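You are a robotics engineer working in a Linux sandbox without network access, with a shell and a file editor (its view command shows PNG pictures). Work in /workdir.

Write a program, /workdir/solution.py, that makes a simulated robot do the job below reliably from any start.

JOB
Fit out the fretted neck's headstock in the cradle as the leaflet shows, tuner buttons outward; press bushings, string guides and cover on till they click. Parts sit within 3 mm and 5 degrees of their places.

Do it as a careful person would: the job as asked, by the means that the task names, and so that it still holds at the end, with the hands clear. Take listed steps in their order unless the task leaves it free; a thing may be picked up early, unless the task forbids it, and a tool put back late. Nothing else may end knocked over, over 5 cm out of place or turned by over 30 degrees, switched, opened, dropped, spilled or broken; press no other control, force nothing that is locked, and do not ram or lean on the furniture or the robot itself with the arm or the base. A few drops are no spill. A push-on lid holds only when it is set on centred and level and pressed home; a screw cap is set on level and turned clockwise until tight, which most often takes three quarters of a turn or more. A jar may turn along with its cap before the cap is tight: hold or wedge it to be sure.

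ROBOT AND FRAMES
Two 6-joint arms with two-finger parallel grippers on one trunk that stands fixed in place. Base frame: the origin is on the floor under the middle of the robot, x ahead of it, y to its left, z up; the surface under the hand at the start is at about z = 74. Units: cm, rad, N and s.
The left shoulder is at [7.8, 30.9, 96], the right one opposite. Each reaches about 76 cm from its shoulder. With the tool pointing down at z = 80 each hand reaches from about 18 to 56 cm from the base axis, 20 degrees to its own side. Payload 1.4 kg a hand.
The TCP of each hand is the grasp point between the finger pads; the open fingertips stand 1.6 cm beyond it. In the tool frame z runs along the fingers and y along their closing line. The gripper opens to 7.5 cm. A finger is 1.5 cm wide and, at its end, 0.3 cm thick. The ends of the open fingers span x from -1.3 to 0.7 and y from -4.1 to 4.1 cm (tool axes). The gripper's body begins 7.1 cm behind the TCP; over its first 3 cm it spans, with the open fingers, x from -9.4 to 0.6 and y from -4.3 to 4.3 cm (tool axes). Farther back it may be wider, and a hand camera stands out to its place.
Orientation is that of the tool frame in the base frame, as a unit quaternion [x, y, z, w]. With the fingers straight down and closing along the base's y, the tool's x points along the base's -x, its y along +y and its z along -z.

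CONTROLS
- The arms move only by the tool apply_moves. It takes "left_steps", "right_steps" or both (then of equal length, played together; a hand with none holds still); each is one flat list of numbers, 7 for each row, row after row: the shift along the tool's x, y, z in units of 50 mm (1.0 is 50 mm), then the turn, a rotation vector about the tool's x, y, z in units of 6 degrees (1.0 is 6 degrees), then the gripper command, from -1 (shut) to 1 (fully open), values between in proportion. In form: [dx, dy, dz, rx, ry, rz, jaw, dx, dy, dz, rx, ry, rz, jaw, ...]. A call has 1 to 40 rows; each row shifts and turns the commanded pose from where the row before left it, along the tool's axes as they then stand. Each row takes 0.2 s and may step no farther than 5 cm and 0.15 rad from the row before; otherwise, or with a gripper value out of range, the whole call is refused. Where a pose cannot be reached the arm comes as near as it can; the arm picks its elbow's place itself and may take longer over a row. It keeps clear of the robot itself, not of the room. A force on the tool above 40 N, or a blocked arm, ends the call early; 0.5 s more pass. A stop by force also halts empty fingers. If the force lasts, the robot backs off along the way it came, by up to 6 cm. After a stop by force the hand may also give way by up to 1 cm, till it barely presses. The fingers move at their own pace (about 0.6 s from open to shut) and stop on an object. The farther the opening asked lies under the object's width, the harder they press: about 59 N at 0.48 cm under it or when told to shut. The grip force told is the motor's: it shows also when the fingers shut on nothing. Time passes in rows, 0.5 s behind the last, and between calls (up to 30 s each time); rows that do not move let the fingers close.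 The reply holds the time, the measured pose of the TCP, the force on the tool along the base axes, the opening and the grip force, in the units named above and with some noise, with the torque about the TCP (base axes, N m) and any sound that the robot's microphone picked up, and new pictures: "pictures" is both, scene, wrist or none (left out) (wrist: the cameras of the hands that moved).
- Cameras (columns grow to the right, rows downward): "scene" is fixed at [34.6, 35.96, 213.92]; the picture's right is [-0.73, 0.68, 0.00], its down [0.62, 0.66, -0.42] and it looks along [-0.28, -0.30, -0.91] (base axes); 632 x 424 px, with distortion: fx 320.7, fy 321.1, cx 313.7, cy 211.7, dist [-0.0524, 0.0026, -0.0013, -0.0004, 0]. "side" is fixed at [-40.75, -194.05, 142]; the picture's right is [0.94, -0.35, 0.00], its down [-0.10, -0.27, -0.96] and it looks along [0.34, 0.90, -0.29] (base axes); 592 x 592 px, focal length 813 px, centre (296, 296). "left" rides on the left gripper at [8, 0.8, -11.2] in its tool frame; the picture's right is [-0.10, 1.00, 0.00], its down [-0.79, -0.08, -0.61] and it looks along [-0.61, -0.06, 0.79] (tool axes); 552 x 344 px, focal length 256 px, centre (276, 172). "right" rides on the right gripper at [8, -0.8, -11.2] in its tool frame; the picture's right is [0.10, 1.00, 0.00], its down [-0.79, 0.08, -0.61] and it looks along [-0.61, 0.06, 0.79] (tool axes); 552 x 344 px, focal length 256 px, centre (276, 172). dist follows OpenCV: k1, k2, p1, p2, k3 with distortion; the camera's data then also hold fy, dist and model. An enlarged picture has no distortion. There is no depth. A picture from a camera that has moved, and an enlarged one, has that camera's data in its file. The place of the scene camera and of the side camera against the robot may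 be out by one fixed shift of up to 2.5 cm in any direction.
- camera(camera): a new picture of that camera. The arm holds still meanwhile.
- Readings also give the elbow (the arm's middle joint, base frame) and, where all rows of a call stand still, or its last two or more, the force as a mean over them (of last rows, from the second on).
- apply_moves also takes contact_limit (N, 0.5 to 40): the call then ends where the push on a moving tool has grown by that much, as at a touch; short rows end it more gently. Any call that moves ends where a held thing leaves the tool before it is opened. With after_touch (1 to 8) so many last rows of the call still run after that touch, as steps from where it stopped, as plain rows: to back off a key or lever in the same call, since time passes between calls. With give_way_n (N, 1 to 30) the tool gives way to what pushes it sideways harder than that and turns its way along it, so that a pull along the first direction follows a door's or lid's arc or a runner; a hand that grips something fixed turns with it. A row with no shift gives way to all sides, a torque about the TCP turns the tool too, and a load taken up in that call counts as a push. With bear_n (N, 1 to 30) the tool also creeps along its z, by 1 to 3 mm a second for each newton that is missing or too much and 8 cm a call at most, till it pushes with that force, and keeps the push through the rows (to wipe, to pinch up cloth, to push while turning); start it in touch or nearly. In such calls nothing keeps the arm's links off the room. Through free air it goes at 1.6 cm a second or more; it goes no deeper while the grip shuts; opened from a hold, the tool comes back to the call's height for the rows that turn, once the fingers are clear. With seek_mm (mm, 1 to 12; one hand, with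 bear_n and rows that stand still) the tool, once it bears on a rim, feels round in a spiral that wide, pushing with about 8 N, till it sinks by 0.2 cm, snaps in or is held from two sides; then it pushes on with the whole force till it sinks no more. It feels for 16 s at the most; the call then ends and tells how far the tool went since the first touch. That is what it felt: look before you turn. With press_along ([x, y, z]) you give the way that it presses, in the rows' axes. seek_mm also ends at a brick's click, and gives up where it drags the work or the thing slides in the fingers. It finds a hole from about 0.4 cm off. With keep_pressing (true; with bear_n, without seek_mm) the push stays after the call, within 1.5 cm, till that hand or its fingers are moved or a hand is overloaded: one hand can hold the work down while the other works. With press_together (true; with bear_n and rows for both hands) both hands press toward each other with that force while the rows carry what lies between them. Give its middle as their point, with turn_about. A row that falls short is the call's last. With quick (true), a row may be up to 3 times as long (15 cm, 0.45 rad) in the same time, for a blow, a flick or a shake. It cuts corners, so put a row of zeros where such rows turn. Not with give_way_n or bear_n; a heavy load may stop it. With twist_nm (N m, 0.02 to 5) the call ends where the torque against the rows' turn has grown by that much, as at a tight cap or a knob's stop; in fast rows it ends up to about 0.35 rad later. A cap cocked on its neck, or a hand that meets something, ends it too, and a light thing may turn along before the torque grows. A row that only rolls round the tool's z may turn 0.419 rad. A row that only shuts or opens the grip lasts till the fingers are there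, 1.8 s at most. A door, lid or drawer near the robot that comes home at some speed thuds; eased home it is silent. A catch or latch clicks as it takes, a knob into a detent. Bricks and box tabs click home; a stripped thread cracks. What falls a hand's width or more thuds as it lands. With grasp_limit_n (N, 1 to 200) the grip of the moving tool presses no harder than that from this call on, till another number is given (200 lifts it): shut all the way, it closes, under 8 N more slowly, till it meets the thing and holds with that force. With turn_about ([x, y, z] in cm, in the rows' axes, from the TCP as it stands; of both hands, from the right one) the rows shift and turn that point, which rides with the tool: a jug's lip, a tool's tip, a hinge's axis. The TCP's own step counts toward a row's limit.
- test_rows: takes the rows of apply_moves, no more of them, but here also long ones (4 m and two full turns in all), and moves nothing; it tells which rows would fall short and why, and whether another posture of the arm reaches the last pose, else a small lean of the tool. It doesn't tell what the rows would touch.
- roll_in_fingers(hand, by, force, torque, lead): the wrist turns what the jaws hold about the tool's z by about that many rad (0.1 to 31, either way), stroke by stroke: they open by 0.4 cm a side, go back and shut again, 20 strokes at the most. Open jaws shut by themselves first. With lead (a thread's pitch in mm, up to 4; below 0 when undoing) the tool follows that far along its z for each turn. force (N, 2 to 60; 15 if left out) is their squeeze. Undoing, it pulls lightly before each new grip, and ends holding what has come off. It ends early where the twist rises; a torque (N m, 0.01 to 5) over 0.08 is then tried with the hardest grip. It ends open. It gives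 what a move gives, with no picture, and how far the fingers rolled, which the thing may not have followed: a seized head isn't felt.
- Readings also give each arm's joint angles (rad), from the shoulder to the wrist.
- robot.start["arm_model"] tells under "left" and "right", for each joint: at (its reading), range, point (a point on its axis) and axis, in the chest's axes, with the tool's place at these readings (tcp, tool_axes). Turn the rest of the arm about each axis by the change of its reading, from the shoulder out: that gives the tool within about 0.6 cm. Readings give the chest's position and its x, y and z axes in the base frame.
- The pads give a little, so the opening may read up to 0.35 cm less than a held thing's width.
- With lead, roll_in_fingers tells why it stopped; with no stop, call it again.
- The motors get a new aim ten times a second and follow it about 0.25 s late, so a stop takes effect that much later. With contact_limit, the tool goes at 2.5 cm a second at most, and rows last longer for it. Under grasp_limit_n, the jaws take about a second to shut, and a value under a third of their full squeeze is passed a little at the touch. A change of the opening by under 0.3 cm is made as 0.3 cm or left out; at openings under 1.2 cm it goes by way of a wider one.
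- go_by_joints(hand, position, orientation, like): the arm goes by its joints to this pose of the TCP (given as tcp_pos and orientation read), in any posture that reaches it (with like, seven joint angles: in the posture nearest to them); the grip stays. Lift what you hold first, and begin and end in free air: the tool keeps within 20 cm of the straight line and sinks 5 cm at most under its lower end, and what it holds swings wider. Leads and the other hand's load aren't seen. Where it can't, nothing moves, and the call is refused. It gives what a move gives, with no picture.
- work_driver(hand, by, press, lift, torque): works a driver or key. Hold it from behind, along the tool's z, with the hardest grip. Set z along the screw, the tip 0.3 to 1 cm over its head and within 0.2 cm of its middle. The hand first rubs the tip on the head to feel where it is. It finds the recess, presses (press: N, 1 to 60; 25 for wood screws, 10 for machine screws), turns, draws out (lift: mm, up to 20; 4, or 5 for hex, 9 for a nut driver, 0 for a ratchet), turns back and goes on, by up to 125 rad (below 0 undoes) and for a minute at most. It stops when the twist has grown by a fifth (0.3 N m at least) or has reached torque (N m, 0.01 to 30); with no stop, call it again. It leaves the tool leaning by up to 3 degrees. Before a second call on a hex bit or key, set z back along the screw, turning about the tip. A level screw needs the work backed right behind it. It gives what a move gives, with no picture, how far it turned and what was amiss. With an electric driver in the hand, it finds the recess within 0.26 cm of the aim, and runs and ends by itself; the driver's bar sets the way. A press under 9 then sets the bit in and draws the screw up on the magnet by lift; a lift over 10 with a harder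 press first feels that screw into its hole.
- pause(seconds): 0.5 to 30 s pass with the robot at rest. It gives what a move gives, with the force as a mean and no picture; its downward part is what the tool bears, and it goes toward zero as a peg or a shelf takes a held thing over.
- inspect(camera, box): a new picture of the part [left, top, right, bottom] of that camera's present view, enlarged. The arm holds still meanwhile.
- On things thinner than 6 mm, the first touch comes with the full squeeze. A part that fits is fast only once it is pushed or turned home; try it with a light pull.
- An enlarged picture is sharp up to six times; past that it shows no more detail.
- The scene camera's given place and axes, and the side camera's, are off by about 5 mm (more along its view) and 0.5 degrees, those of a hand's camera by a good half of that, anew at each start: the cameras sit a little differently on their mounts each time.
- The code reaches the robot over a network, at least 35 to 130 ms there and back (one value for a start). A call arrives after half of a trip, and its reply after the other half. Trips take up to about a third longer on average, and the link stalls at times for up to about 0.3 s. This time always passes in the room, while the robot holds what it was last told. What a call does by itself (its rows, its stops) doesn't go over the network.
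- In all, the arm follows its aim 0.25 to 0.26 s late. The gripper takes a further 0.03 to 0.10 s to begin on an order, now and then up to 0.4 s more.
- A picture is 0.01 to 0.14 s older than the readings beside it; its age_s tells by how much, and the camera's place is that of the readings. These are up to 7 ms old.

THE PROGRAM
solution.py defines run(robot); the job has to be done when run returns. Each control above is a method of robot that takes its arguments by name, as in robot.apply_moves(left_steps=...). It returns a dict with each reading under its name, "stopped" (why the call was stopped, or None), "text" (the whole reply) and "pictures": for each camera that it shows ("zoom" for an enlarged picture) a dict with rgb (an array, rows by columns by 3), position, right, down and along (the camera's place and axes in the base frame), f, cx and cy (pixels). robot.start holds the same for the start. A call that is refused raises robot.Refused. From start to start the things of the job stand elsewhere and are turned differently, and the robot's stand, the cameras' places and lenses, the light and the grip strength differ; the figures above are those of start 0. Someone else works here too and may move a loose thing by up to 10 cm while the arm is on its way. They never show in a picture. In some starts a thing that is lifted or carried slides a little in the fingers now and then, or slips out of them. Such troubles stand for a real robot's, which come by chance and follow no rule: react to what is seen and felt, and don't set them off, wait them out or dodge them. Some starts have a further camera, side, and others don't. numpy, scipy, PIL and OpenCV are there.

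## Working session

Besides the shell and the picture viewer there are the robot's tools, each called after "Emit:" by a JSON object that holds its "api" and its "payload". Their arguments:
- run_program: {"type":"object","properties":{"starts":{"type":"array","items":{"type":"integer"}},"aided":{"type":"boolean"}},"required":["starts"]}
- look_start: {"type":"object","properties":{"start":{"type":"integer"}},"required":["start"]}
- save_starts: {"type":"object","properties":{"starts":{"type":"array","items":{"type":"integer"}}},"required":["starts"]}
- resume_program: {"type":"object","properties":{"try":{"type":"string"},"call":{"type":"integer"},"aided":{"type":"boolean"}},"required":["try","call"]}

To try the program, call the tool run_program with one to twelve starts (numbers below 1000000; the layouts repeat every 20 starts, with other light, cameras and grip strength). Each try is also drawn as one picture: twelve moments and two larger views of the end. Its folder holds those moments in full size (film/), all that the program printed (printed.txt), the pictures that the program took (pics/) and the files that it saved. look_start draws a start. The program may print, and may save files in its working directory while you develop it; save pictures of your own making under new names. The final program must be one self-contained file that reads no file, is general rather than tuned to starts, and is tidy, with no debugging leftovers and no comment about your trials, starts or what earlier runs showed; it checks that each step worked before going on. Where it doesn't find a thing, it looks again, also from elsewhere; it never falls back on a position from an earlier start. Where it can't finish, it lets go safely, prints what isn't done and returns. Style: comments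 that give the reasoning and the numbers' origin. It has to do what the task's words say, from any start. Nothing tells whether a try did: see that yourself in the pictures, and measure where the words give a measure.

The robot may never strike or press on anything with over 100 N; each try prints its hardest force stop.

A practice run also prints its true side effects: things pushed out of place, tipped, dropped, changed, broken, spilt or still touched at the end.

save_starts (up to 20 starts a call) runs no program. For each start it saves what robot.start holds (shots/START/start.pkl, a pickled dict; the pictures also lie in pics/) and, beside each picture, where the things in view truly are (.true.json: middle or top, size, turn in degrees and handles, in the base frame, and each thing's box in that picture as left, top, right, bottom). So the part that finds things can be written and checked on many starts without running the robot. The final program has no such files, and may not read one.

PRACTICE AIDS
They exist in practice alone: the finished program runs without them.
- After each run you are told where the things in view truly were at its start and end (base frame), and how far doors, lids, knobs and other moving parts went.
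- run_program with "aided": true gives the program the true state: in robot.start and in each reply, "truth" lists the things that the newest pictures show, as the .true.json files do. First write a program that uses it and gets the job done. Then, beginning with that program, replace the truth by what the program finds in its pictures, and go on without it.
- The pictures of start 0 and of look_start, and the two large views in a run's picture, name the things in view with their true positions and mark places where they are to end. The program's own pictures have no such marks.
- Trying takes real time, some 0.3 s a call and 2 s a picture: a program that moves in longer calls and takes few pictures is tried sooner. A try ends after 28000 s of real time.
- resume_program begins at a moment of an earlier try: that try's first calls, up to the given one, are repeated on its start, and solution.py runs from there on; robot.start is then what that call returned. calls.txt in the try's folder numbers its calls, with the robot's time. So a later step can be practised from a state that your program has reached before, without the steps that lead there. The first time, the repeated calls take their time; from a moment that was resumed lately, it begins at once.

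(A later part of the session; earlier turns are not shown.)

```bash
cd /workdir && cat src/5_scene.py
```

```text
# ------------------------------------------------------------------- what is known of the bench

class Belief:
    """The joint covariance of everything that is estimated; each member keeps its own mean."""

    def __init__(self):
        self.P, self.members = np.zeros((0, 0)), []

    def add(self, member, covariance):
        slot = slice(len(self.P), len(self.P) + len(covariance))
        self.P = np.pad(self.P, (0, len(covariance)))
        self.P[slot, slot] = covariance
        self.members.append(member)
        return slot

    def remove(self, member):
        start, stop = member.slot.start, member.slot.stop
        self.P = np.delete(np.delete(self.P, member.slot, 0), member.slot, 1)
        self.members.remove(member)
        for other in self.members:
            if other.slot.start >= stop:
                other.slot = slice(other.slot.start + start - stop, other.slot.stop + start - stop)

    def fade(self, slot, keep, sigma):
        self.P[slot] *= keep[:, None]
        self.P[:, slot] *= keep
        self.P[slot, slot] += np.diag((1 - keep ** 2) * sigma ** 2)

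    def fuse(self, state, information, pull):
        """Iterated Kalman update.  state() gives the measurement's offset and its sensitivity."""
        done = np.zeros(len(self.P))
        for _ in range(3):
            offset, A = state()
            gain = self.P @ A.T @ np.linalg.inv(np.eye(6) + information @ A @ self.P @ A.T)
            change = gain @ (information @ (offset + A @ done) + pull) - done
            for member in self.members:
                member.correct(change[member.slot])
            done += change
            if abs(A @ change).max() < 0.02:
                break
        self.P -= gain @ information @ A @ self.P
        self.P = (self.P + self.P.T) / 2


class Kind:
    """A sort of thing: its shape, point of balance and weight, how it can lie, and where fingers can take it.

    tilts: the turns (degrees about x and y) that lay it on a flat top, commonest first.
    turns: its symmetry about z; 0 if it is round.  support: the share of its edges that a picture must show."""

    def __init__(self, name, shape, balance=(0, 0, 0), tilts=(), holds=(), count=1, turns=1, weight=0.0, support=0.35):
        self.name, self.shape, self.balance, self.weight = name, shape, np.array(balance, float), weight
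        self.holds, self.count, self.turns, self.support = holds, count, turns, support
        self.rests = [self.set_down(rot(np.r_[tilt, 0] * DEG)) for tilt in tilts]

    def set_down(self, R):
        """The pose with these axes that stands on z = 0, with the point of balance over the origin."""
        return pose(R, np.r_[-(R @ self.balance)[:2], -(self.shape.corners @ R[2]).min()])


class Hold:
    """Where the pads meet a part: closing along an axis in its frame, or (axis None) any way across its z.

    depth: how far the fingertips reach below the point.  rounded: the axis about which the part is
    round there, so that the pads don't square it up.  rough: it may turn any way as they shut."""

    def __init__(self, point, axis, width, depth, cost=0.0, rounded=(0, 0, 0), rough=False):
        self.point, self.axis, self.width, self.depth, self.cost = np.array(point, float), axis, width, depth, cost
        self.rounded, self.rough = UP if axis is None else np.array(rounded), rough


TUNER = Kind('machine head', tuner_shape(), (0, 0.45, 0.8), [(0, 0), (0, 90), (0, -90), (90, 0), (-138, 0)], count=6,
             holds=[Hold(2.9 * UP, None, 0.6, 0.7), Hold(0.65 * UP, X, 2.0, 0.35, cost=1.0)])
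BUSHING = Kind('bushing', bushing_shape(), (0, 0, 0.82), [(0, 0), (0, 69), (0, 90), (0, 180)], count=6, turns=0,
               holds=[Hold(0.9 * UP, None, 1.5, 0.38), Hold(0.6 * UP, UP, 1.2, 0.35, cost=2.0)])
# A guide mirrors what is round it, so that much of its outline never shows.
GUIDE = Kind('string guide', guide_shape(), (0, 0, 1.24), [(0, 90), (0, 69), (0, 180)], count=2, turns=0, support=0.22,
             holds=[Hold(1.3 * UP, None, 1.2, 0.35), Hold(0.86 * UP, UP, 1.7, 0.35, cost=2.0)])
COVER = Kind('cover', cover_shape(), (0, 0, 0.8), [(0, 0), (180, 0), (90, 0)], turns=2,
             holds=[Hold(0.92 * UP, Y, 1.9, 0.33), Hold(0.92 * UP, X, 3.4, 0.22, cost=0.5, rounded=UP),
                    Hold(0.6 * UP, UP, 1.2, 0.35, cost=1.0)])
NUT = Kind('nut', nut_shape(), (0, 0, 0.57), [(0, 0), (0, 90), (0, 180)], turns=2,
           holds=[Hold(0.85 * UP, X, 0.6, 0.25), Hold(0.85 * UP, Y, 4.3, 0.25, cost=1.0), Hold(0.57 * UP, UP, 1.15, 0.2, cost=0.5)])
PARTS = [TUNER, BUSHING, GUIDE, COVER, NUT]
CRADLE, BLOCK = Kind('cradle', cradle_shape()), Kind('block', block_shape())
# A hand that leans outward on the neck's round back reaches farther, and keeps its wrist off the sill.
NECK = Kind('neck', neck_shape(), (-26.3, 0, 1.4), weight=4.0,
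            holds=[Hold((-26.3, 0, 2), rot(-15 * DEG * X) @ Y, 4.8, 0.95, rounded=X),
                   Hold((-26.3, 0, 2), Y, 4.75, 1.35, cost=4.5, rounded=X)])


def scatter(T, middle, sigmas):
    """Covariance of a thing's twist, from sigmas along and about the axes of the frame that T is given in."""
    A = adjoint(pose(T[:3, :3].T, middle))
    return (A * np.square(sigmas)) @ A.T


def doubt(T, middle, sideways, height, tilt, turn):
    return scatter(T, middle, [sideways, sideways, height, tilt, tilt, turn])


class Thing:
    """A thing on the bench, in a hand or fitted to another thing; T is in its holder's frame, if it has one."""

    def __init__(self, belief, kind, T, covariance):
        self.belief, self.kind, self.shape = belief, kind, kind.shape
        self.slot = belief.add(self, covariance)
        self.hold = None
        self.put(T, covariance)

    def put(self, T, covariance, holder=None):
        self.T, self.holder = T, holder
        self.belief.P[self.slot] = self.belief.P[:, self.slot] = 0
        self.loosen(covariance)

    def loosen(self, covariance):
        if not self.kind.turns:                       # spin about a round thing's axis means nothing
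            covariance = covariance * np.outer(*[np.arange(6) < 5] * 2)
        self.belief.P[self.slot, self.slot] += covariance

    def correct(self, change):
        self.T = self.T @ twist(change)

    @property
    def pose(self):
        return self.holder.pose @ self.T if self.holder else self.T

    @property
    def place(self):
        return apply(self.pose, self.kind.balance)

    def sensitivity(self):
        J = self.holder.sensitivity() if self.holder else np.zeros((6, len(self.belief.P)))
        J[:, self.slot] = adjoint(self.pose)
        return J


class Fingers:
    """A hand's two fingers, as something to be measured in a picture."""

    def __init__(self, arm):
        self.holder, self.sensitivity = arm, arm.sensitivity
        pair = arm.fingers(np.eye(4))
        self.shape = Shape([Solid(apply(T, s.corners)) for shape, T in pair for s in shape.solids],
                           [apply(T, shape.corners[shape.creases]) for shape, T in pair])
        self.kind = Kind('fingers', self.shape)

    @property
    def pose(self):
        return self.holder.tool


class Scene:
    """The arms, the things found so far, and the means to look at them and to move among them."""

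    def __init__(self, robot):
        self.robot, self.belief = robot, Belief()
        self.arms = [Arm(robot, side, self.belief) for side in ('left', 'right')]
        self.cradle = self.block = self.neck = None
        self.berth = None                             # where the neck last lay on the bench
        self.parts = []

    @property
    def things(self):
        return [t for t in (self.cradle, self.block, self.neck) if t] + self.parts

    def other(self, arm):
        return self.arms[arm is self.arms[0]]

    @property
    def free_arms(self):
        return [arm for arm in self.arms if not arm.held]

    def add(self, kind, T, covariance):
        self.parts.append(Thing(self.belief, kind, T, covariance))
        return self.parts[-1]

    def lose(self, thing):
        """A small part that is not where it was is forgotten; the neck will be sought near its last place."""
        thing.put(thing.pose, np.zeros((6, 6)))
        if thing is not self.neck:
            self.parts.remove(thing)
            self.belief.remove(thing)

    def forget(self):
        """Drops all that was found and learned, since a false find spoils the rest."""
        for thing in self.things:
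            self.belief.remove(thing)
        self.cradle = self.block = self.neck = None
        self.parts = []
        for arm in self.arms:
            arm.forget()

    def floor(self, point):
        """Height of the top that a loose part at this place lies on."""
        height = BENCH_Z
        for thing in filter(None, (self.cradle, self.block, self.neck)):
            x, y, _ = apply(inv(thing.pose), point)
            if thing.kind is BLOCK and abs(x) < BLOCK_HALF_X and abs(y) < BLOCK_HALF_Y:
                height = max(height, BENCH_Z + BLOCK_TOP)
            if thing.kind is CRADLE and -BOARD_LENGTH < x - BOARD_END < 0 and abs(y) < BOARD_HALF:
                height = max(height, BENCH_Z + (PLATE_TOP if PLATE_BACK < x < PLATE_FRONT else BOARD_TOP))
            if thing.kind is NECK and thing.holder not in self.arms and thing.shape.solids[0].distance(np.array([[x, y, 0.5]]))[0] < 0:
                height = max(height, thing.pose[2, 3] + HEAD_TOP)
        return height

    # --- looking

    def picture(self, arm, point, radius):
        """An enlarged picture that shows at least this radius round the point."""
        size, f, centre = arm.optics
        seen = apply(inv(arm.camera), point)
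        half = size / 2 * np.clip(2 * radius * f / max(seen[2], 1) / size[1], 1 / 6, 1)
        middle = np.clip(seen[:2] / max(seen[2], 1) * f + centre, half, size - half)
        if half[0] > 0.48 * size[0]:
            picture = self.robot.camera(camera=arm.side)['pictures'][arm.side]
        else:
            picture = self.robot.inspect(camera=arm.side, box=np.r_[middle - half, middle + half].tolist())['pictures']['zoom']
        arm.read_picture(picture)
        view = View(picture)
        view.arm = arm
        return view

    def screens(self, view, thing=None):
        """What may stand between the camera and a thing."""
        back, found = inv(view.arm.camera), [(TRUNK, np.eye(4), 0.0)]
        for other in self.things:
            if other is not thing:
                found.append((other.shape, other.pose, 0.02 if other in self.parts else -0.04))
        for arm in self.arms:
            if not (isinstance(thing, Fingers) and thing.holder is arm):
                near = arm is view.arm or arm is getattr(thing, 'holder', None)
                found += [(shape, T, 0.05 if near else 0.15) for shape, T in arm.fingers()]
            found.append((GRIPPER if arm is view.arm else HAND_BODY, arm.tool, 0.0))
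        kept = []
        for shape, T, margin in found:
            middle = apply(back @ T, shape.middle)
            beside = abs(view.project(middle) - view.size / 2) - view.size / 2
            if middle[2] < 2 * shape.radius or beside.max() < 2 * shape.radius * view.f / middle[2]:
                kept.append((shape, back @ T, margin))
        return kept

    def relation(self, view, thing):
        """A thing's pose in the camera's frame, and how its twist there depends on the filter's numbers."""
        A = adjoint(inv(thing.pose)) @ (thing.sensitivity() - view.arm.sensitivity(camera=True))
        return inv(view.arm.camera) @ thing.pose, A

    def fit(self, view, thing):
        T, A = self.relation(view, thing)
        return Fit(view, thing.shape, T, A @ self.belief.P @ A.T, self.screens(view, thing))

    def shown(self, view, shape, T, skip=None):
        """The share of a shape that lies within the picture with nothing before it."""
        points = apply(inv(view.arm.camera) @ T, shape.skin[::3])
        seen = view.inside(view.project(points))
        for other, P, margin in self.screens(view, skip):
            back = inv(P)
            for solid in other.solids:
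                seen &= ~solid.hides(apply(back, points), back[:3, 3], min(margin, 0) - 0.1)
        return seen.mean()

    def accept(self, view, thing, fit):
        def state():
            T, A = self.relation(view, thing)
            return untwist(inv(T) @ fit.T), A
        slack = fit.slack
        # A hand's camera sees its load alike each time, so that errors in distance would never average out.
        if thing is view.arm.held and fit.ray @ (fit.covariance - 2 * slack) @ fit.ray < 0:
            slack = slack + 4 * np.outer(fit.ray, fit.ray)
        soften = np.linalg.inv(np.eye(6) + fit.information @ slack)
        self.belief.fuse(state, soften @ fit.information, soften @ fit.pull)

    def measure(self, view, thing):
        """Updates the filter from a thing's edges.  None if it is out of view, else whether it was there."""
        fit = self.fit(view, thing)
        if fit.count < (12 if thing.holder in self.arms else 20):
            return None
        if fit.support < thing.kind.support or fit.surprise > 6:
            return False
        self.accept(view, thing, fit)
        return True

    # --- keeping clear

    def apart(self, arm, T):
        """Room to the other arm, beyond the 1.3 cm or so that the robot insists on."""
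        (centres, radii), (others, other_radii) = arm.balls(T), self.other(arm).balls(self.other(arm).tool)
        return (norm(centres[:, None] - others, axis=2) - radii[:, None] - other_radii).min() - 1.3

    def room(self, arm, T, width, skip=(), limit=1.2, planning=False):
        """Least room round the hand at T, negative in a collision.  Plans leave out its load and the other arm."""
        centres, radii = arm.balls(T)
        bodies = arm.fingers(T, width) + [(HAND_BODY, T)]
        spare = 0.0 if planning else 0.7              # the trunk's and the room's own allowances serve on the way
        if not planning:
            limit = min(limit, self.apart(arm, T))
            bodies += [(arm.held.shape, T @ arm.held.T)] if arm.held else []
        shy = apply(arm.as_read(T), TRUNK_SHY)
        for solid in TRUNK.solids:
            nearest = np.clip(shy, solid.corners.min(0), solid.corners.max(0))
            limit = min(limit, (norm(shy - nearest, axis=1) - TRUNK_GAPS).min() + spare)
        obstacles = [(t.shape, t.pose) for t in self.things if t.holder is not arm and t not in skip]
        if self.cradle:
            local = apply(inv(self.cradle.T), centres[:7])
            limit = min(limit, *((solid.distance(local) - radii[:7] + 0.5 + spare).min() for solid in ROOM.solids))
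            limit = min(gap(shape, P, ROOM, self.cradle.T, limit - spare) + spare for shape, P in bodies)
        for shape, P in bodies:
            limit = min(limit, apply(P, shape.corners)[:, 2].min() - BENCH_Z + 0.15)
            for obstacle in obstacles:
                if limit < -0.5:
                    return limit
                limit = gap(shape, P, *obstacle, limit)
        return limit

    def ways(self, arm, start, goal):
        """Lists of stops between two poses: straight, over the top, round a corner, or drawn in toward the shoulder."""
        def exits(P):
            inward = at(*-6 * unit((P[:3, 3] - arm.foot) * [1, 1, 0]))
            return [[raised(P, up)] + [inward @ raised(P, up)] * drawn for up, drawn in ((3, 1), (8, 0), (7, 1), (3, 0), (0, 1), (0, 0))]
        yield []
        tops = [[raised(P, max(start[2, 3], goal[2, 3]) + over - P[2, 3]) for P in (start, goal)] for over in (0, 1.5, 3.5, 7, 13)]
        yield from tops
        for (a, b), axis in itertools.product(tops[1:3], (X, Y)):
            yield [a, pose(b[:3, :3], b[:3, 3] + axis * (a - b)[:3, 3]), b]
        for between in ([], [self.ready(arm)]):
            for out, back in itertools.product(exits(start), exits(goal)):
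                yield out + between + back[::-1]

    def route(self, arm, goal, leeway):
        """Legs (lists of poses) that bring the hand to the goal with this much room round it, or None."""
        if self.apart(arm, goal) < 1.5:
            return None
        ends, known = [(P[:2, 3], min(0.5, self.room(arm, P, arm.width)) - 0.1) for P in (arm.tool, goal)], {}

        def clear(P):                                 # less will do only right by a tight end
            return self.room(arm, P, arm.width) >= min(leeway, *(room + 0.5 * norm(P[:2, 3] - end) for end, room in ends))

        def leg(a, b):
            key = a.tobytes() + b.tobytes()
            if key not in known:
                poses = arm.straight(a, b)
                known[key] = np.isfinite(arm.strain(poses, margin=0.01)).all() and all(map(clear, poses)) and poses
            return known[key]
        refusals = 0
        for stops in self.ways(arm, arm.tool, goal):
            stops = [arm.tool, *stops, goal]
            pairs = [(a, b) for a, b in zip(stops, stops[1:]) if abs(a - b).max() > 0.01]
            if refusals < 6 and all(leg(a, b) for a, b in pairs):
                legs = [leg(a, b) for a, b in pairs]
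                if not legs or arm.allows([arm.joints_for(P) for P in sum(legs, [])[::-2][::-1]]):
                    return legs
                refusals += 1
        return None

    def ready(self, arm, outward=0.0):
        """A pose high in front of the shoulder, swung away from the other arm by that angle."""
        heading = outward * np.sign(arm.foot[1])
        return pose(tool_axes(heading, 10 * DEG), np.r_[arm.foot[:2], 97] + 27 * np.array([np.cos(heading), np.sin(heading), 0]))

    def park(self, arm):
        """Swings an empty arm out to its own side, away from the work, if it can."""
        goal = self.ready(arm, 40 * DEG)
        if not arm.held and norm(arm.tool[:3, 3] - goal[:3, 3]) > 5:
            self.reach(arm, goal)

    def travel(self, arm, goal, within=0.6):
        if not self.reach(arm, goal):
            self.park(self.other(arm))
            if not (self.reach(arm, goal) or self.reach(arm, goal, 0.7)):
                raise Setback(f'no clear way for the {arm.side} arm')
        if norm(arm.tool[:3, 3] - goal[:3, 3]) > within:
            arm.move(goal, within=within)

    def reach(self, arm, goal, leeway=1.2):
        """Goes to the goal by a clear route.  False if there is none, or if the robot would not go all the way."""
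        legs = self.route(arm, goal, leeway)
        pace = 1.0 if arm.held is None else 0.3 if arm.held is self.neck else 0.7
        with contextlib.suppress(Setback):
            for leg in legs or []:
                arm.follow([arm.joints_for(P) for P in leg], pace)
            return legs is not None
        return False

    def viewpoints(self, arm, point, distances, pitches=range(-25, 56, 10), yaws=range(-80, 81, 16)):
        """Tool poses from which the point shows above the fingers, and what each costs the arm."""
        sight = arm.lens[:3, :3] @ unit(np.array([0, -0.42, 1]))
        heading = bearing(point - arm.foot)
        axes = [tool_axes(heading + y * DEG, p * DEG) for y in yaws for p in pitches]
        poses = np.array([pose(R, point - R @ (arm.lens[:3, 3] + d * sight)) for R in axes for d in distances])
        blind = TRUNK.solids[0].hides((poses @ arm.lens)[:, :3, 3], point, 1.0)
        return poses, arm.strain(poses) + np.where(blind | (poses[:, 2, 3] < BENCH_Z + 7), np.inf, 0)

    def go_best(self, choices, make_way=True):
        """Goes to the cheapest of (arm, poses, costs) that is clear and can be reached; returns that arm."""
        ranked = sorted(((c, i, j) for i, (_, _, costs) in enumerate(choices) for j, c in enumerate(costs) if np.isfinite(c)))
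        for attempt in range(2):
            tried = 0
            for _, i, j in ranked[:150]:
                arm, goal = choices[i][0], choices[i][1][j]
                # The other hand may yet go up or down by 3 cm.
                if tried < 4 and self.apart(arm, goal) > 3 and self.room(arm, goal, arm.width) > 1.1:
                    tried += 1
                    if self.reach(arm, goal):
                        return arm
            for arm, _, _ in choices:
                if attempt == 0 and make_way:
                    self.park(self.other(arm))
        raise Setback('no place to look from')

    def face(self, point, arms, distance=28.0, slope=30 * DEG, heading=None, make_way=True):
        """Brings a camera to about that distance, angle off the vertical and heading from the point.  Returns its arm."""
        choices = []
        for arm in arms:
            poses, costs = self.viewpoints(arm, point, distance * np.array([0.85, 1, 1.2, 1.45]))
            rays = point - (poses @ arm.lens)[:, :3, 3]
            costs = costs + 4 * abs(np.arccos(-rays[:, 2] / norm(rays, axis=1)) - slope)
            costs += 2 * abs(np.log(norm(rays, axis=1) / distance)) + 0.01 * norm(poses[:, :3, 3] - arm.tool[:3, 3], axis=1)
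            if heading is not None:
                costs += 1 - np.cos(bearing(rays.T) - heading)
            choices.append((arm, poses, costs))
        return self.go_best(choices, make_way)

    def look_at(self, point, radius, *how, **options):
        return self.picture(self.face(point, *how, **options), point, radius)

    def in_sight(self, arm, point):
        """Whether a point shows well within a hand's picture, above its fingers."""
        x, y, z = apply(inv(arm.camera), point)
        return 12 < z < 50 and abs(x) < 0.8 * z and -0.55 * z < y < -0.05 * z

    def watching(self, arm, point, radius):
        """A picture of the point, from where the hand is if that will do."""
        if self.in_sight(arm, point):
            return self.picture(arm, point, radius)
        return self.look_at(point, radius, [arm], 32, 40 * DEG, make_way=False)
```

```bash
cd /workdir && cat src/8_plan.py
```

```text
# --------------------------------------------------------------------------------- planning

class Seat:
    """Where a part belongs: T in the frame of its base.

    travel: how far above this the part first engages.  entry: how deep it must be in to be let go.
    marks: the points of the part that have to be lined up, and within: how closely."""

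    def __init__(self, kind, base, T, travel, entry, marks=((0, 0),), within=0.035, clicks=False):
        self.kind, self.base, self.T, self.travel, self.entry = kind, base, T, travel, entry
        self.marks, self.within, self.clicks = level(marks, 0), within, clicks
        self.part, self.clicked, self.presses, self.done = None, False, 0, False

    @property
    def pose(self):
        return self.base.pose @ self.T

    def miss(self, part):
        """How far the part is off: sideways, in height, in tilt and in turn."""
        T = inv(self.pose) @ part.pose
        turn = abs(np.angle(np.exp(1j * self.kind.turns * bearing(T[:, 0])))) / max(self.kind.turns, 1)
        return norm(T[:2, 3]), T[2, 3], angle(T[:3, 2], UP), turn

    def holds(self, part):
        """The job allows 3 mm and 5 degrees; a part that is truly home is well within that."""
        sideways, height, tilt, turn = self.miss(part)
        ends = apply(inv(self.pose) @ part.pose, self.marks)[:, 2]
        return sideways < 0.22 and abs(height) < 0.17 and max(tilt, turn) < 4.5 * DEG and ends.max() < 0.17 + 0.01 * norm(self.marks)


def alike(kind, T):
    """The poses that look the same as T.  A round part that lies keeps its y axis level."""
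    count = kind.turns or (24 if abs(T[2, 2]) > 0.99 else 2)
    return [T @ at(0, 0, 0, 2 * np.pi * i / count) for i in range(count)]


def closings(P, hold):
    """Headings of the tool at which the pads close level on this hold of a part at P."""
    if hold.axis is None and abs(P[2, 2]) > 0.9:
        return np.arange(24) * 15 * DEG
    axis = unit(np.cross(UP, P[:3, 2]) if hold.axis is None else P[:3, :3] @ hold.axis)
    return bearing(axis) + np.array([-90, 90] if abs(axis[2]) < 0.45 else []) * DEG


def tip_corner(R):
    """The lowest point of the fingertips, between the fingers, in the tool's frame."""
    return np.array([np.interp(R[2, 0], (-0.08, 0.08), (TIP_FRONT, TIP_BACK)), 0, TIP_Z])


def grasp(kind, P, hold, yaw, pitch):
    """The tool's pose for this hold.  Leaning fingers take the part near their lowest corner."""
    R, point = tool_axes(yaw, pitch), apply(P, hold.point)
    if kind is NECK:                                  # the pads meet it as the hold says, however it is tilted
        axis = P[:3, :3] @ hold.axis
        R = swing(axis * [1, 1, 0], axis) @ R
    depth = min(hold.depth, point[2] - apply(P, kind.shape.corners)[:, 2].min() - 0.08)
    corner = tip_corner(R)
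    x = (TIP_FRONT + TIP_BACK) / 2 + 0.3 * np.clip(pitch / (35 * DEG), -1, 1)
    return pose(R, point - R @ [x, 0, TIP_Z + (depth - R[2, 0] * (x - corner[0])) / R[2, 2]])


def canonical(kind, hold, G):
    """The tool's pose in a part's frame; a round part is spun so that the closing line is along y."""
    return G if kind.turns or hold.rough else at(0, 0, 0, np.pi / 2 - bearing(G[:, 1 if hold.axis is None else 0])) @ G


Way = collections.namedtuple('Way', 'cost part arm hold yaw pitch opening goal')


class Planner:
    """Chooses the arm, the grasp and the goal for a part, by way of the bench if it must be taken anew."""

    REGRASP = 4.0                                     # on the scale of Arm.strain, where 1 is a slightly awkward pose

    def __init__(self, scene):
        self.scene, self.rooms = scene, {}
        self.random, self.whim = np.random.default_rng(0), 0.0

    @staticmethod
    def awkwardness(arm, poses):
        """Upright fingers are best: past 35 degrees the camera comes close to the bench and sees little."""
        lean = np.arccos(np.clip(-poses[..., 2, 2], -1, 1))
        cost = arm.strain(poses) + 1.8 * lean ** 2 + 25 * np.maximum(lean - 36 * DEG, 0) + 8 * abs(poses[..., 2, 1])
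        return np.where(lean < 56 * DEG, cost, np.inf)

    def crowding(self, arm, T, width, part, P=None):
        """A cost for little room round the fingers; the part counts only if it lies at P."""
        key = (arm.side, round(width, 2), P is None, T.round(2).tobytes())
        if key not in self.rooms:
            room = self.scene.room(arm, T, width, skip=[part], limit=0.45, planning=True)
            for shape, F in arm.fingers(T, width) if P is not None else []:
                room = gap(shape, F, part.shape, P, room)
            self.rooms[key] = 8 * (0.45 - room) if room > 0.02 else np.inf
        return self.rooms[key]

    def grasps(self, kind, P, holds=None):
        """All (hold, yaw, pitch) for a part at P, the tool's poses, and these in the part's frame."""
        choices = [(hold, yaw, pitch * DEG) for hold in holds or kind.holds for yaw in closings(P, hold) for pitch in range(-40, 46, 5)]
        tools = np.array([grasp(kind, P, *choice) for choice in choices]).reshape(-1, 4, 4)
        relative = np.array([canonical(kind, choice[0], inv(P) @ T) for choice, T in zip(choices, tools)]).reshape(-1, 4, 4)
        return choices, tools, relative

    def cheapest(self, part, P, goals, extra=0.0, holds=None):
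        """The best clear way from P to one of the goal poses (where the part is let go), or None."""
        choices, tools, relative = self.grasps(part.kind, P, holds)
        if not choices:
            return None
        ends, holding = np.array(goals) @ relative[:, None], np.array([choice[0].cost for choice in choices])
        holding += self.whim * self.random.random(len(choices))
        costs = np.array([(self.awkwardness(arm, tools) + holding)[:, None] + self.awkwardness(arm, ends) + extra
                          for arm in self.scene.arms])
        best, found = Way(np.inf, *[None] * 7), 0
        for a, i, j in zip(*np.unravel_index(np.argsort(costs, axis=None), costs.shape)):
            if costs[a, i, j] >= best.cost or found > 30:
                break
            arm, hold = self.scene.arms[a], choices[i][0]
            cost, opening = min((self.crowding(arm, tools[i], hold.width + play, part, P), hold.width + play) for play in (1.0, 0.5))
            if cost < np.inf:
                cost += costs[a, i, j] + self.crowding(arm, ends[i, j], hold.width + 0.6, part) / 2
                found += cost < np.inf
                if cost < best.cost:
                    best = Way(cost, part, arm, *choices[i], opening, j)
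        return best if best.cost < np.inf else None

    def free_places(self, part):
        """A few points on the open bench that both arms reach, far from everything else."""
        scene = self.scene
        grid = np.mgrid[BENCH_X[0]:BENCH_X[1] - 5:1.5, BOARD_HALF + 4:BENCH_Y[1] - 5:1.5].reshape(2, -1).T
        points = apply(scene.cradle.T, level(grid, 0))
        points = points[np.max([norm(points[:, :2] - arm.foot[:2], axis=1) for arm in scene.arms], 0) < 62]
        room = np.full(len(points), 7.0)
        for thing in scene.things:
            if thing is not part:
                local = apply(inv(thing.pose), points + UP)
                room = np.min([room] + [solid.distance(local) for solid in thing.shape.solids], 0)
        score = room - 0.08 * np.max([norm(points[:, :2] - arm.foot[:2], axis=1) for arm in scene.arms], 0)
        score[room < part.shape.radius + 1] = -np.inf
        places = []
        while len(places) < 4 and score.max() > -np.inf:
            places.append(points[score.argmax()])
            score[norm(points - places[-1], axis=1) < 7] = -np.inf
        return places

    def stopovers(self, part):
        """Poses on the open bench (rests x spots) that the part can be laid down in."""
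        if part is self.scene.neck:
            return self.scene.berth[None, None]
        spots = np.array([at(*place, yaw * DEG) for place in self.free_places(part) for yaw in range(0, 360, 20)])
        if not len(spots):
            raise Setback('no room on the bench')
        return spots @ np.array(part.kind.rests)[:, None]

    def seat_goals(self, seats):
        """(seat, pose in its base's frame) for all that a part may take, and the poses at which it can be let go."""
        goals = [(seat, T) for seat in seats for T in alike(seat.kind, seat.T)]
        return goals, [raised(seat.base.pose @ T, seat.travel - seat.entry) for seat, T in goals]

    def plan(self, parts, seats):
        """The next move as a Way whose goal is (seat, pose), or (None, pose) for a stop on the bench."""
        self.rooms = {}
        goals, poses = self.seat_goals(seats)
        direct = min(filter(None, (self.cheapest(part, part.pose, poses) for part in parts)), key=lambda way: way.cost, default=None)
        ways = [direct._replace(goal=goals[direct.goal])] if direct else []
        if parts[0].kind.rests and not (direct and direct.cost < self.REGRASP + 4):
            ways += filter(None, (self.detour(part, poses) for part in parts))
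            ways = ways or list(filter(None, map(self.clearing, parts)))
        if not ways:
            raise Setback(f'no grasp for a {parts[0].kind.name}')
        return min(ways, key=lambda way: way.cost)

    def detour(self, part, finals):
        """The best way to a pose on the bench from which the part can then go to its seat."""
        kind, stops, onward = part.kind, self.stopovers(part), []
        for rank, poses in enumerate(stops):
            choices, tools, relative = self.grasps(kind, poses[0])
            tools = (poses @ inv(poses[0]))[:, None] @ tools
            costs = [self.awkwardness(arm, tools) + self.awkwardness(arm, np.array(finals) @ relative[:, None]).min(1)
                     + [choice[0].cost for choice in choices] for arm in self.scene.arms]
            # A stop with no way on is still a step toward one that has.
            onward += list(np.minimum(np.min(costs, axis=(0, 2)), 20) + 0.2 * rank)
        stops, onward = stops.reshape(-1, 4, 4), np.array(onward)
        goals = np.concatenate([stops] if kind.turns == 1 else [stops, stops @ at(0, 0, 0, np.pi)])
        for _ in range(6):
            way = self.cheapest(part, part.pose, goals, self.REGRASP + np.resize(onward, len(goals)))
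            if way is None:
                return None
            i = way.goal % len(stops)
            further = self.cheapest(part, stops[i], finals)
            actual = min(further.cost if further else np.inf, 20)
            surprise, onward[i] = actual - onward[i], actual
            if surprise < 4:
                break
        return way._replace(cost=way.cost + surprise, goal=(None, goals[way.goal]))

    def clearing(self, part):
        """A way to take a part that lies against something however the fingers fit, and lay it in the open as it is."""
        P, corners, holds = part.pose, apply(part.pose, part.shape.corners), []
        for yaw in np.arange(0, 180, 12) * DEG:
            axis, across = rot(yaw * UP)[:, :2].T
            extent = (corners - part.place) @ axis
            for shift in (-0.35, 0, 0.35):
                point = part.place + (extent.min() + extent.max()) / 2 * axis + shift * across
                holds.append(Hold(apply(inv(P), point), axis @ P[:3, :3], np.ptp(extent), 0.4, 2 * abs(shift), rough=True))
        goals = [at(*place, turn * DEG) @ part.kind.set_down(P[:3, :3]) for place in self.free_places(part) for turn in (-45, 0, 45)]
        way = self.cheapest(part, P, goals, holds=holds) if goals else None
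        return way and way._replace(goal=(None, goals[way.goal]))

    def placing(self, arm, poses):
        """Which of these poses the part in the hand is best let go at."""
        self.rooms = {}
        tools = np.array(poses) @ inv(arm.held.T)
        costs = self.awkwardness(arm, tools)
        for i in np.argsort(costs)[:40]:
            costs[i] += self.crowding(arm, tools[i], arm.width + 0.6, arm.held) / 2 - 100
        if costs.min() > 0:
            raise Setback(f'the {arm.held.kind.name} cannot be set down as it is held')
        return costs.argmin()

    def pressing(self, part, point, opening, favourite):
        """An arm and the tool's axes for bearing down with the fingertips on this point."""
        self.rooms = {}
        axes = [tool_axes(yaw * DEG, pitch * DEG) for yaw in range(-120, 121, 10) for pitch in range(5, 46, 5)]
        tools = np.array([pose(R, point - R @ tip_corner(R)) for R in axes])
        best = (np.inf,)
        for arm in self.scene.arms:
            costs = self.awkwardness(arm, tools) + self.whim * self.random.random(len(tools))
            costs += 0.5 * np.array([norm(unrot(R.T @ arm.tool[:3, :3])) for R in axes]) if arm is favourite else 2.5
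            for i in np.argsort(costs)[:25]:
                if costs[i] < best[0]:
                    best = min(best, (costs[i] + self.crowding(arm, raised(tools[i], 0.2), opening, part), arm.side, i))
        if best[0] == np.inf:
            raise Setback(f'no way to press on the {part.kind.name}')
        return self.scene.arms[best[1] == 'right'], axes[best[2]]
```

```bash
cd /workdir && cat src/9a_hands.py src/9b_job.py
```

```text
# --------------------------------------------------------------------------------- handling

def slip(part, shift, turn):
    """Covariance for a held part that has slid between the pads, which keep it from moving across them."""
    hold = part.hold
    spin = scatter(np.eye(4), hold.point, np.r_[0, 0, 0, turn * hold.rounded])
    turn = turn * min(1, 5 / part.shape.radius)
    return scatter(part.T, hold.point, [shift, shift / 5, shift, turn / 3, turn, turn / 3]) + spin


def withdrawn(T, part, width, spare):
    """The tool drawn up from T till both fingertips are that far above the part; the fingers stay in their planes."""
    lowest = apply(T, tip_corner(T))[2] - abs(T[2, 1]) * width / 2
    way = UP - T[2, 1] * T[:3, 1]
    return pose(T[:3, :3], T[:3, 3] + way / way[2] * (apply(part.pose, part.shape.corners)[:, 2].max() + spare - lowest))


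class Hands:
    """Takes parts up, sets them down, and fits and presses them under the eyes of both cameras."""

    def __init__(self, scene, survey, planner):
        self.scene, self.survey, self.planner = scene, survey, planner

    # --- taking and leaving

    def pick(self, way):
        scene, arm, part, hold = self.scene, way.arm, way.part, way.hold

        def target():
            yaws = closings(part.pose, hold)
            if not len(yaws):
                raise Setback(f'the {part.kind.name} lies otherwise than it seemed')
            return grasp(part.kind, part.pose, hold, yaws[np.cos(yaws - way.yaw).argmax()], way.pitch)
        arm.grip(way.opening)
        scene.travel(arm, withdrawn(target(), part, way.opening, 3))
        self.survey.confirm(arm, part, closely=True)
        arm.move(withdrawn(target(), part, way.opening, 0.4), within=0.2)
        self.survey.confirm(arm, part)
        arm.move(target(), free=False)
        for _ in range(3):
            self.survey.confirm(arm, part)
            pads = apply(inv(target()) @ part.pose, [hold.point])
            miss = (apply(target(), pads) - apply(arm.tool, pads))[0]
            if abs(miss[2]) < 0.07 and norm(miss[:2]) < 0.13:
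                break
            if norm(miss) > 0.8:
                raise Setback(f'the fingers are stopped short of the {part.kind.name}', part.place)
            arm.creep(lambda: arm.correction(target(), pads), pads, 0.08)
        if part is scene.neck and part.pose[2, 3] < BENCH_Z + 0.3:
            scene.berth = part.pose
        arm.grip(0)
        if not (0.1 if hold.rough else hold.width - 0.55) < arm.width < hold.width + 0.35:
            arm.grip(way.opening)
            raise Setback(f'the fingers missed the {part.kind.name}', part.place)
        # The pads have centred the part and squared it up.
        T = inv(arm.tool) @ part.pose
        axis, onto = (T[:3, 2], [1, 0, 1]) if hold.axis is None else (T[:3, :3] @ hold.axis, [0, 1, 0])
        R = swing(axis, axis * onto) @ T[:3, :3]
        T = inv(canonical(part.kind, hold, inv(pose(R, apply(T, hold.point) * [1, 0, 1] - R @ hold.point))))
        part.hold, arm.held = hold, part
        part.put(T, np.zeros((6, 6)), arm)
        part.loosen(slip(part, 0.15, 5 * DEG))
        arm.move(raised(arm.tool, 1.5), pace=0.5, free=False)
        if not hold.rough:
            self.check_held(arm)

    def check_held(self, arm, view=None):
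        """Measures how the part sits in the fingers, allowing for it to have slid there."""
        scene, part = self.scene, arm.held
        if view is None and part is scene.neck:
            view = scene.watching(scene.other(arm), apply(part.pose, UP), 10)
        view = view or scene.picture(arm, part.place, part.shape.radius + 1)
        for shift, turn in ((0.015, 0.4 * DEG), (0.15, 5 * DEG), (0.4, 15 * DEG)):
            part.loosen(slip(part, shift, turn))
            if scene.measure(view, part) is not False:
                return
        raise Setback(f'the {part.kind.name} is not in the fingers as it was', part.place)

    def let_go(self, arm, base=None):
        """Opens the fingers just enough, and lifts them clear of the part."""
        part, arm.held = arm.held, None
        T = inv(base.pose) @ part.pose if base else part.pose
        part.put(T, doubt(T, np.zeros(3), 0.1, 0.15, *[4 * DEG / max(part.shape.radius, 2)] * 2), base)
        arm.grip(arm.width + 0.8)
        arm.move(withdrawn(arm.tool, part, arm.width, 1.5), pace=0.7, free=False)

    def put_down(self, arm, P):
        """Sets the held part on the bench at P."""
        part = arm.held
        self.scene.travel(arm, raised(P, 2.0) @ inv(part.T), within=0.3)
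        with contextlib.suppress(Setback):            # however it sits in the fingers, it has to be set down
            self.check_held(arm)
        arm.move(raised(P, 0.35) @ inv(part.T), pace=0.5, within=0.2)
        arm.push(arm.toward(raised(arm.tool, P[2, 3] - part.pose[2, 3] - 0.25)), 0.5, apply(part.T, part.kind.balance))
        P = pose(P[:3, :3], np.r_[part.pose[:2, 3], P[2, 3]])
        self.let_go(arm)
        part.put(P, doubt(P, part.kind.balance, 0.3, 0.04, 2 * DEG, 5 * DEG))

    def abandon(self, arm):
        """Lets go of a part that can't be laid down well: over the open bench if possible, as low as it will go."""
        scene, part = self.scene, arm.held
        for place in self.planner.free_places(part):
            if scene.reach(arm, at(*place - part.place + 5 * UP) @ arm.tool):
                break
        drop = next(h for h in np.arange(0, 60, 0.2) if scene.room(arm, raised(arm.tool, -h), arm.width) < 0.3)
        arm.move(raised(arm.tool, -drop), pace=0.4, free=False)
        self.let_go(arm)

    # --- fitting

    def watch(self, worker, T, marks, anew=False):
        """Brings the other hand's camera to where it sees these points from a second side, with the worker's tool at T."""
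        scene, point = self.scene, marks.mean(0)
        arm = scene.other(worker)
        poses, costs = scene.viewpoints(arm, point, (25, 30, 36, 43), range(-25, 66, 10))
        poses, costs = np.concatenate([poses, [arm.tool]]), np.r_[0.5 * costs + 1, 0 if scene.in_sight(arm, point) else np.inf]
        eyes = (poses @ arm.lens)[:, :3, 3]
        distance = norm(point - eyes, axis=1)
        rays = (point - eyes) / distance[:, None]
        parallax = np.arccos(abs(rays @ unit(point - worker.camera[:3, 3])))
        costs += 6 * np.maximum(60 * DEG - parallax, 0) + 3 * abs(np.arccos(-rays[:, 2]) - 55 * DEG) + 0.08 * distance
        costs += 4 * anew * (rays @ rays[-1] > np.cos(20 * DEG))
        screens = worker.fingers(T) + [(HAND_BODY, T), (ROOM, scene.cradle.T)]
        screens += [(t.shape, t.pose) for t in scene.parts if t is not worker.held and 1 < norm((t.place - point)[:2]) < 9]
        for mark in marks:
            hidden = np.zeros(len(eyes), bool)
            for shape, T in screens:
                local, eye = apply(inv(T), eyes), apply(inv(T), mark)
                for solid in shape.solids:
                    hidden |= solid.hides(local, eye, -0.05)
            costs += 6 * hidden / len(marks)
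        scene.go_best([(arm, poses, costs)], make_way=False)

    def view_seat(self, arm, worker, seat, part):
        """A picture of a part and its seat, in which the base and the parts already on it have been measured."""
        scene = self.scene
        middle, radius = (apply(seat.pose, seat.travel * UP) + apply(part.pose, UP)) / 2, max(2.6, part.shape.radius + 0.5)
        if part is scene.neck:
            middle, radius = (part.place, 12) if arm is worker else (middle, 6.5)
        view = scene.picture(arm, middle, radius)
        if scene.measure(view, seat.base) is False:
            arm.arrive(arm.q, jolt=1.0)
            scene.measure(view, seat.base)
        for other in scene.parts:
            if other is not part and other.holder and norm((other.place - middle)[:2]) < radius - 1:
                scene.measure(view, other)
        return view

    def observe(self, worker, seat):
        """Both cameras measure the held part against its seat."""
        scene, part = self.scene, worker.held
        part.loosen(slip(part, 0.04, 2 * DEG))
        for arm in (worker, scene.other(worker)):
            view = self.view_seat(arm, worker, seat, part)
            if arm is worker or part is scene.neck:
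                self.check_held(worker, view)
            else:
                scene.measure(view, part)

    def aim(self, arm, target, marks, within, look):
        """Lines the tool up so that the shoulder alone, turning on, takes it to target().

        The joints stick and slip by millimetres; with one joint moving, that can't put the tool off sideways."""
        def wanted():
            change = arm.correction(target(), marks())
            slope = -arm.motion(marks())[:, 2, 1].mean()
            change[1] -= np.clip(change[1], 0.1 / slope, 0.7 / slope)
            return change
        for attempt in range(5):
            look()
            if not arm.creep(wanted, marks(), within * (1 + 0.25 * attempt)):
                return

    def insert(self, arm, seat, goal):
        """Brings the held part into its seat and lets it go; goal is its pose on the seat's base."""
        scene, part = self.scene, arm.held
        marks = lambda: apply(part.T, seat.marks)
        above = lambda height: raised(seat.base.pose @ goal, height) @ inv(part.T)
        height, home = lambda: seat.miss(part)[1], seat.travel - seat.entry
        look = lambda: self.observe(arm, seat)

        def push(change, force, wiggle):              # at the pads, since the neck would tip between them
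            arm.push(change, force, apply(part.T, part.hold.point), wiggle)
            look()
        corners = part.shape.corners
        foot = min(norm(corners[corners[:, 2] < 0.3, :2], axis=1).max(), 1.5)
        clicks, ledge = arm.clicks, seat.travel       # the height at which the part is next likely to catch
        scene.travel(arm, above(ledge + 1.3), within=0.4)
        for attempt in range(6):
            if attempt in (0, 2, 4) and ledge == seat.travel:
                sights = lathe(*[(foot, z) for z in (0.1, 0.35, 0.6)], sides=4)
                self.watch(arm, above(ledge + 0.2), apply(above(ledge + 0.2) @ part.T, sights), anew=attempt > 0)
                look()
            arm.move(above(ledge + 0.35), pace=0.5, within=0.2, free=ledge == seat.travel)
            self.aim(arm, lambda: above(ledge - 0.03), marks, seat.within, look)
            for wiggle in (0, 0.008, 0.016):
                if height() > ledge - 0.15:
                    push(arm.correction(above(ledge - 0.3), marks()) * [0, 1, 0, 0, 0, 0], 2.0, wiggle)
            wiggle, passed = 0.0, height() <= ledge - 0.15
            while passed and height() > home + 0.06 and wiggle < 0.02:
                before = height()
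                push(arm.toward(above(max(before - 0.9, -0.1))), 4.0, wiggle)
                wiggle += 0.008 * (height() > before - 0.1)
            if height() < min(home + 0.25, seat.travel - 0.15):
                break
            ledge = height() if passed else ledge
            arm.move(raised(arm.tool, 0.7 if ledge == seat.travel else 0.3), pace=0.5, free=False)
        else:
            raise Setback(f'the {part.kind.name} did not go in')
        for _ in range(4 * (part.kind is NUT)):       # its slot is open at the ends, so that nothing centres it
            if arm.creep(lambda: arm.correction(above(height()), marks()) * [0, 0, 0, 1, 1, 1], marks(), 0.07):
                look()
        seat.part, seat.clicked, seat.presses = part, arm.clicks > clicks, 0
        self.let_go(arm, seat.base)

    def press(self, seat, favourite):
        """Bears down on a part that stands in its seat, harder and harder, till it clicks.  Returns the arm."""
        scene, part = self.scene, seat.part
        top = part.shape.corners[:, 2].max() * UP
        opening = 2 * POST_RADIUS + 0.25 if part.kind is BUSHING else 0.3          # astride the post
        arm, R = self.planner.pressing(part, apply(seat.pose, top), opening, favourite)
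        corner, clicks = tip_corner(R), arm.clicks
        above = lambda height: pose(R, apply(part.pose, top) + height * UP - R @ corner)
        post = max(seat.travel - seat.miss(part)[1] - top[2], 0.0)
        arm.grip(opening)
        scene.travel(arm, above(post + 1.2), within=0.4)
        self.watch(arm, above(post + 0.2), apply(part.pose, ring(0.6, top[2] - 0.3, sides=8)))

        def look():
            scene.measure(scene.picture(arm, apply(arm.tool, corner), 2.6), Fingers(arm))
            scene.measure(self.view_seat(arm, arm, seat, part), part)
        for eye in scene.arms:
            scene.measure(self.view_seat(eye, arm, seat, part), part)
        arm.move(above(post + 0.35), pace=0.5, within=0.2)
        self.aim(arm, lambda: above(post), lambda: [corner], 0.06, look)
        arm.push(arm.correction(above(post - 0.2), [corner]) * [0, 1, 0, 0, 0, 0], 1.0, corner)
        arm.push(arm.toward(raised(arm.tool, apply(part.pose, top)[2] - apply(arm.tool, corner)[2] - 0.3)), 2.0, corner)
        with contextlib.suppress(Halt):               # at some 30 N the robot counts the arm as blocked
            for force in (14, 20, 25, 30, 35):
                if arm.clicks == clicks:
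                    arm.bear(force, corner)
        arm.relax()
        seat.clicked, seat.presses = arm.clicks > clicks, seat.presses + 1
        arm.move(raised(arm.tool, 3), pace=0.7, free=False)
        return arm


# ---------------------------------------------------------------------------------- the job

class Job:
    """The leaflet's steps, in its order."""

    MOVES, PATIENCE = 250, 40                         # in all, and with no gain; a smooth job takes some 40

    def __init__(self, robot):
        self.scene = Scene(robot)
        self.survey, self.planner = Survey(self.scene), Planner(self.scene)
        self.hands = Hands(self.scene, self.survey, self.planner)
        self.seats, self.worker = [], self.scene.arms[0]

    def prepare(self):
        scene, survey = self.scene, self.survey
        survey.find_fixtures()
        survey.calibrate()
        survey.search(lambda: False)
        cradle, neck = scene.cradle, scene.neck
        pocket, posts = PLATE_TOP - BOARD_TOP, BOARD_TOP + POST_TOP - NECK_SEAT
        corners = oblong(span(0, TUNER_HALF), span(0, TUNER_HALF), 0)[:, :2]
        # A machine head's button points along its y, so that the far row is turned by half a turn.
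        self.seats = [Seat(TUNER, cradle, at(x, y, BOARD_TOP, np.pi * (y < 0)), pocket, pocket, corners, 0.05) for x, y in POSTS]
        self.seats.append(Seat(NECK, cradle, at(0, 0, NECK_SEAT), posts, posts - 0.05, POSTS + [(SADDLE_FRONT, 0)], 0.07))
        self.seats += [Seat(BUSHING, neck, at(x, y, HEAD_TOP - SLEEVE_TOP), posts - HEAD_TOP + SLEEVE_TOP, 1.0, clicks=True)
                       for x, y in POSTS]
        self.seats += [Seat(GUIDE, neck, at(GUIDE_X, y, HEAD_TOP - PIN_TOP), PIN_TOP, 0.45, clicks=True) for y in span(0, GUIDE_Y)]
        self.seats.append(Seat(COVER, neck, at(RECESS_X, 0, HEAD_TOP - TAB_TOP), TAB_TOP, 0.3,
                               [(x, 0) for x in span(0, TAB_HALF_X)], clicks=True))
        slot = FRETBOARD_TOP - SLOT_FLOOR
        self.seats.append(Seat(NUT, neck, at(SLOT_X, 0, SLOT_FLOOR), slot, slot, [(0, y) for y in span(0, NUT_HALF_Y)]))

    def loose(self, kind):
        return [thing for thing in self.scene.things if thing.kind is kind and thing.holder is None]

    def work(self):
        """Goes on with the first step that is not done, and looks each step over before the next."""
        step, trouble, idle = None, None, 0
        for _ in range(self.MOVES):
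            left = [seat for seat in self.seats if not seat.done]
            kind = left[0].kind if left else None
            try:
                if trouble:
                    self.recover(getattr(trouble, 'place', None), kind)
                elif not self.seats:
                    self.prepare()
                elif step and step is not kind:
                    self.review(step)
                    step = None
                elif left:
                    step = kind
                    self.advance(kind, [seat for seat in left if seat.kind is kind])
                else:
                    return
                trouble = None
            except (Setback, Halt, self.scene.robot.Refused) as setback:
                print('Setback:', setback)
                trouble = setback
            idle = 0 if sum(not seat.done for seat in self.seats) < len(left) else idle + 1
            if idle > self.PATIENCE:
                return
            self.planner.whim = np.clip(idle / 2 - 1.5, 0, 8)         # what has failed is tried in other ways

    def advance(self, kind, seats):
        """One move: presses a part that waits for it, or brings a part to its seat or a step nearer."""
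        hands, planner = self.hands, self.planner
        for seat in seats:
            if seat.part:
                self.worker = hands.press(seat, self.worker)
                return self.check(seat)
        if not self.survey.search(lambda: self.loose(kind)):
            raise Setback(f'no {kind.name} is to be seen')
        way = planner.plan(self.loose(kind), seats)
        arm = self.worker = way.arm
        hands.pick(way)
        seat, goal = way.goal
        if seat is None:
            return hands.put_down(arm, goal)
        goals, poses = planner.seat_goals(seats)
        seat, goal = goals[planner.placing(arm, poses)]
        hands.insert(arm, seat, goal)
        self.check(seat)

    def check(self, seat):
        """Looks with both cameras, from where they are, at a part that has just been left in its seat."""
        self.judge(seat, [self.hands.view_seat(arm, self.worker, seat, seat.part) for arm in self.scene.arms])
        if not seat.part:
            raise Setback(f'the {seat.kind.name} is not in its seat', seat.pose[:3, 3])

    def judge(self, seat, views):
        """Decides whether a seat is done, holds a part that waits to be pressed, or is empty."""
        scene = self.scene
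        part = seat.part or scene.add(seat.kind, seat.pose, np.zeros((6, 6)))
        seen = self.survey.sound(seat, part, views) > 1.3 * seat.kind.support
        sideways, height, tilt, _ = seat.miss(part)
        # A click proves a push fit.  If none was heard, a part that five hard pushes leave flush counts as home.
        seat.done = seat.clicked or seen and seat.holds(part) and (not seat.clicks or seat.presses >= 5)
        waits = seen and seat.clicks and seat.presses < 6 and sideways < 0.25 and height < seat.travel - 0.1 and tilt < 15 * DEG
        seat.part = part if seat.done or waits else None
        if seat.part is None:
            if seen:
                part.put(part.pose, doubt(part.pose, np.zeros(3), 0.3, 0.1, *[4 * DEG / max(part.shape.radius, 2)] * 2))
            else:
                scene.lose(part)

    def review(self, kind):
        """Looks afresh, from two sides, at the seats of one kind that no click has proved."""
        scene = self.scene
        seats = [seat for seat in self.seats if seat.kind is kind and not seat.clicked and (seat.part or kind is not NECK)]
        if not seats:
            return
        eyes, middle = [], apply(seats[0].base.pose, np.mean([seat.T[:3, 3] for seat in seats], 0) + UP)
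        heel = apply(scene.neck.pose, [SADDLE_FRONT - 2, 0, 1.5]), 50, 0
        # A picture counts only while its arm stays put, so each arm takes one, when both are in place.
        for arm, (point, slope, heading) in zip(scene.arms, [(middle, 40, -50), heel if kind is NECK else (middle, 40, 50)]):
            with contextlib.suppress(Setback):
                eyes.append((scene.face(point, [arm], 28, slope * DEG, heading * DEG, make_way=not eyes), point))
        if not eyes:
            raise Setback(f'no place to look at the {kind.name} from')
        views = [scene.picture(arm, point, 7.5) for arm, point in eyes]
        for view in views:
            scene.measure(view, seats[0].base)
        for seat in seats:
            # A loose part that lies over a seat would pass for one that is in it.
            if seat.part or all(norm((part.pose - seat.pose)[:2, 3]) > 1 for part in self.loose(kind)):
                self.judge(seat, views)

    def free_hands(self):
        """Lifts the hands off the work and sets down what they hold.  Returns the place of a part that fell, if any."""
        scene, place = self.scene, None
        for arm in scene.arms:
            arm.relax()
            part = arm.held
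            if part and arm.width < 0.1:
                place, arm.held = part.place, None
                scene.lose(part)
            if arm.tool[2, 3] < BENCH_Z + 9:
                arm.move(raised(arm.tool, 3), pace=0.5, free=False)
            if arm.held:
                try:
                    stops = self.planner.stopovers(part).reshape(-1, 4, 4)
                    self.hands.put_down(arm, stops[self.planner.placing(arm, stops)])
                except Setback:
                    if part is scene.neck:
                        raise
                    self.hands.abandon(arm)
                    place = part.place
        return place

    def recover(self, place, kind):
        """Frees the hands and brings what is known up to date: the large things, the seats, the place where something was amiss."""
        scene, places = self.scene, [place, self.free_hands()]
        if not self.seats:
            return
        for thing in self.loose(NECK) + self.loose(BLOCK):
            self.survey.follow_up(thing)
        for step in {kind, TUNER if kind is NECK and scene.neck.pose[2, 3] < BENCH_Z + 1 else kind}:
            self.review(step)
        for place in places:
            if place is not None:
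                self.survey.scan(scene.look_at(np.r_[place[:2], BENCH_Z + 1], 12, scene.arms, 34, 20 * DEG))

    def leave(self):
        """Lets go of everything, swings both arms away, and says what is not done."""
        failures = Setback, Halt, self.scene.robot.Refused
        with contextlib.suppress(*failures):
            self.free_hands()
        for arm in self.scene.arms:
            with contextlib.suppress(*failures):
                if arm.held:
                    self.hands.abandon(arm)
        for arm in self.scene.arms:
            with contextlib.suppress(*failures):
                self.scene.park(arm)
        left = collections.Counter(seat.kind.name for seat in self.seats if not seat.done)
        if not self.seats:
            print('Not done: the cradle and the neck were not found.')
        elif left:
            print('Not done:', ', '.join(f'{count} x {name}' for name, count in left.items()))
        else:
            print('All parts are fitted.')


def run(robot):
    job = Job(robot)
    job.work()
    job.leave()
```

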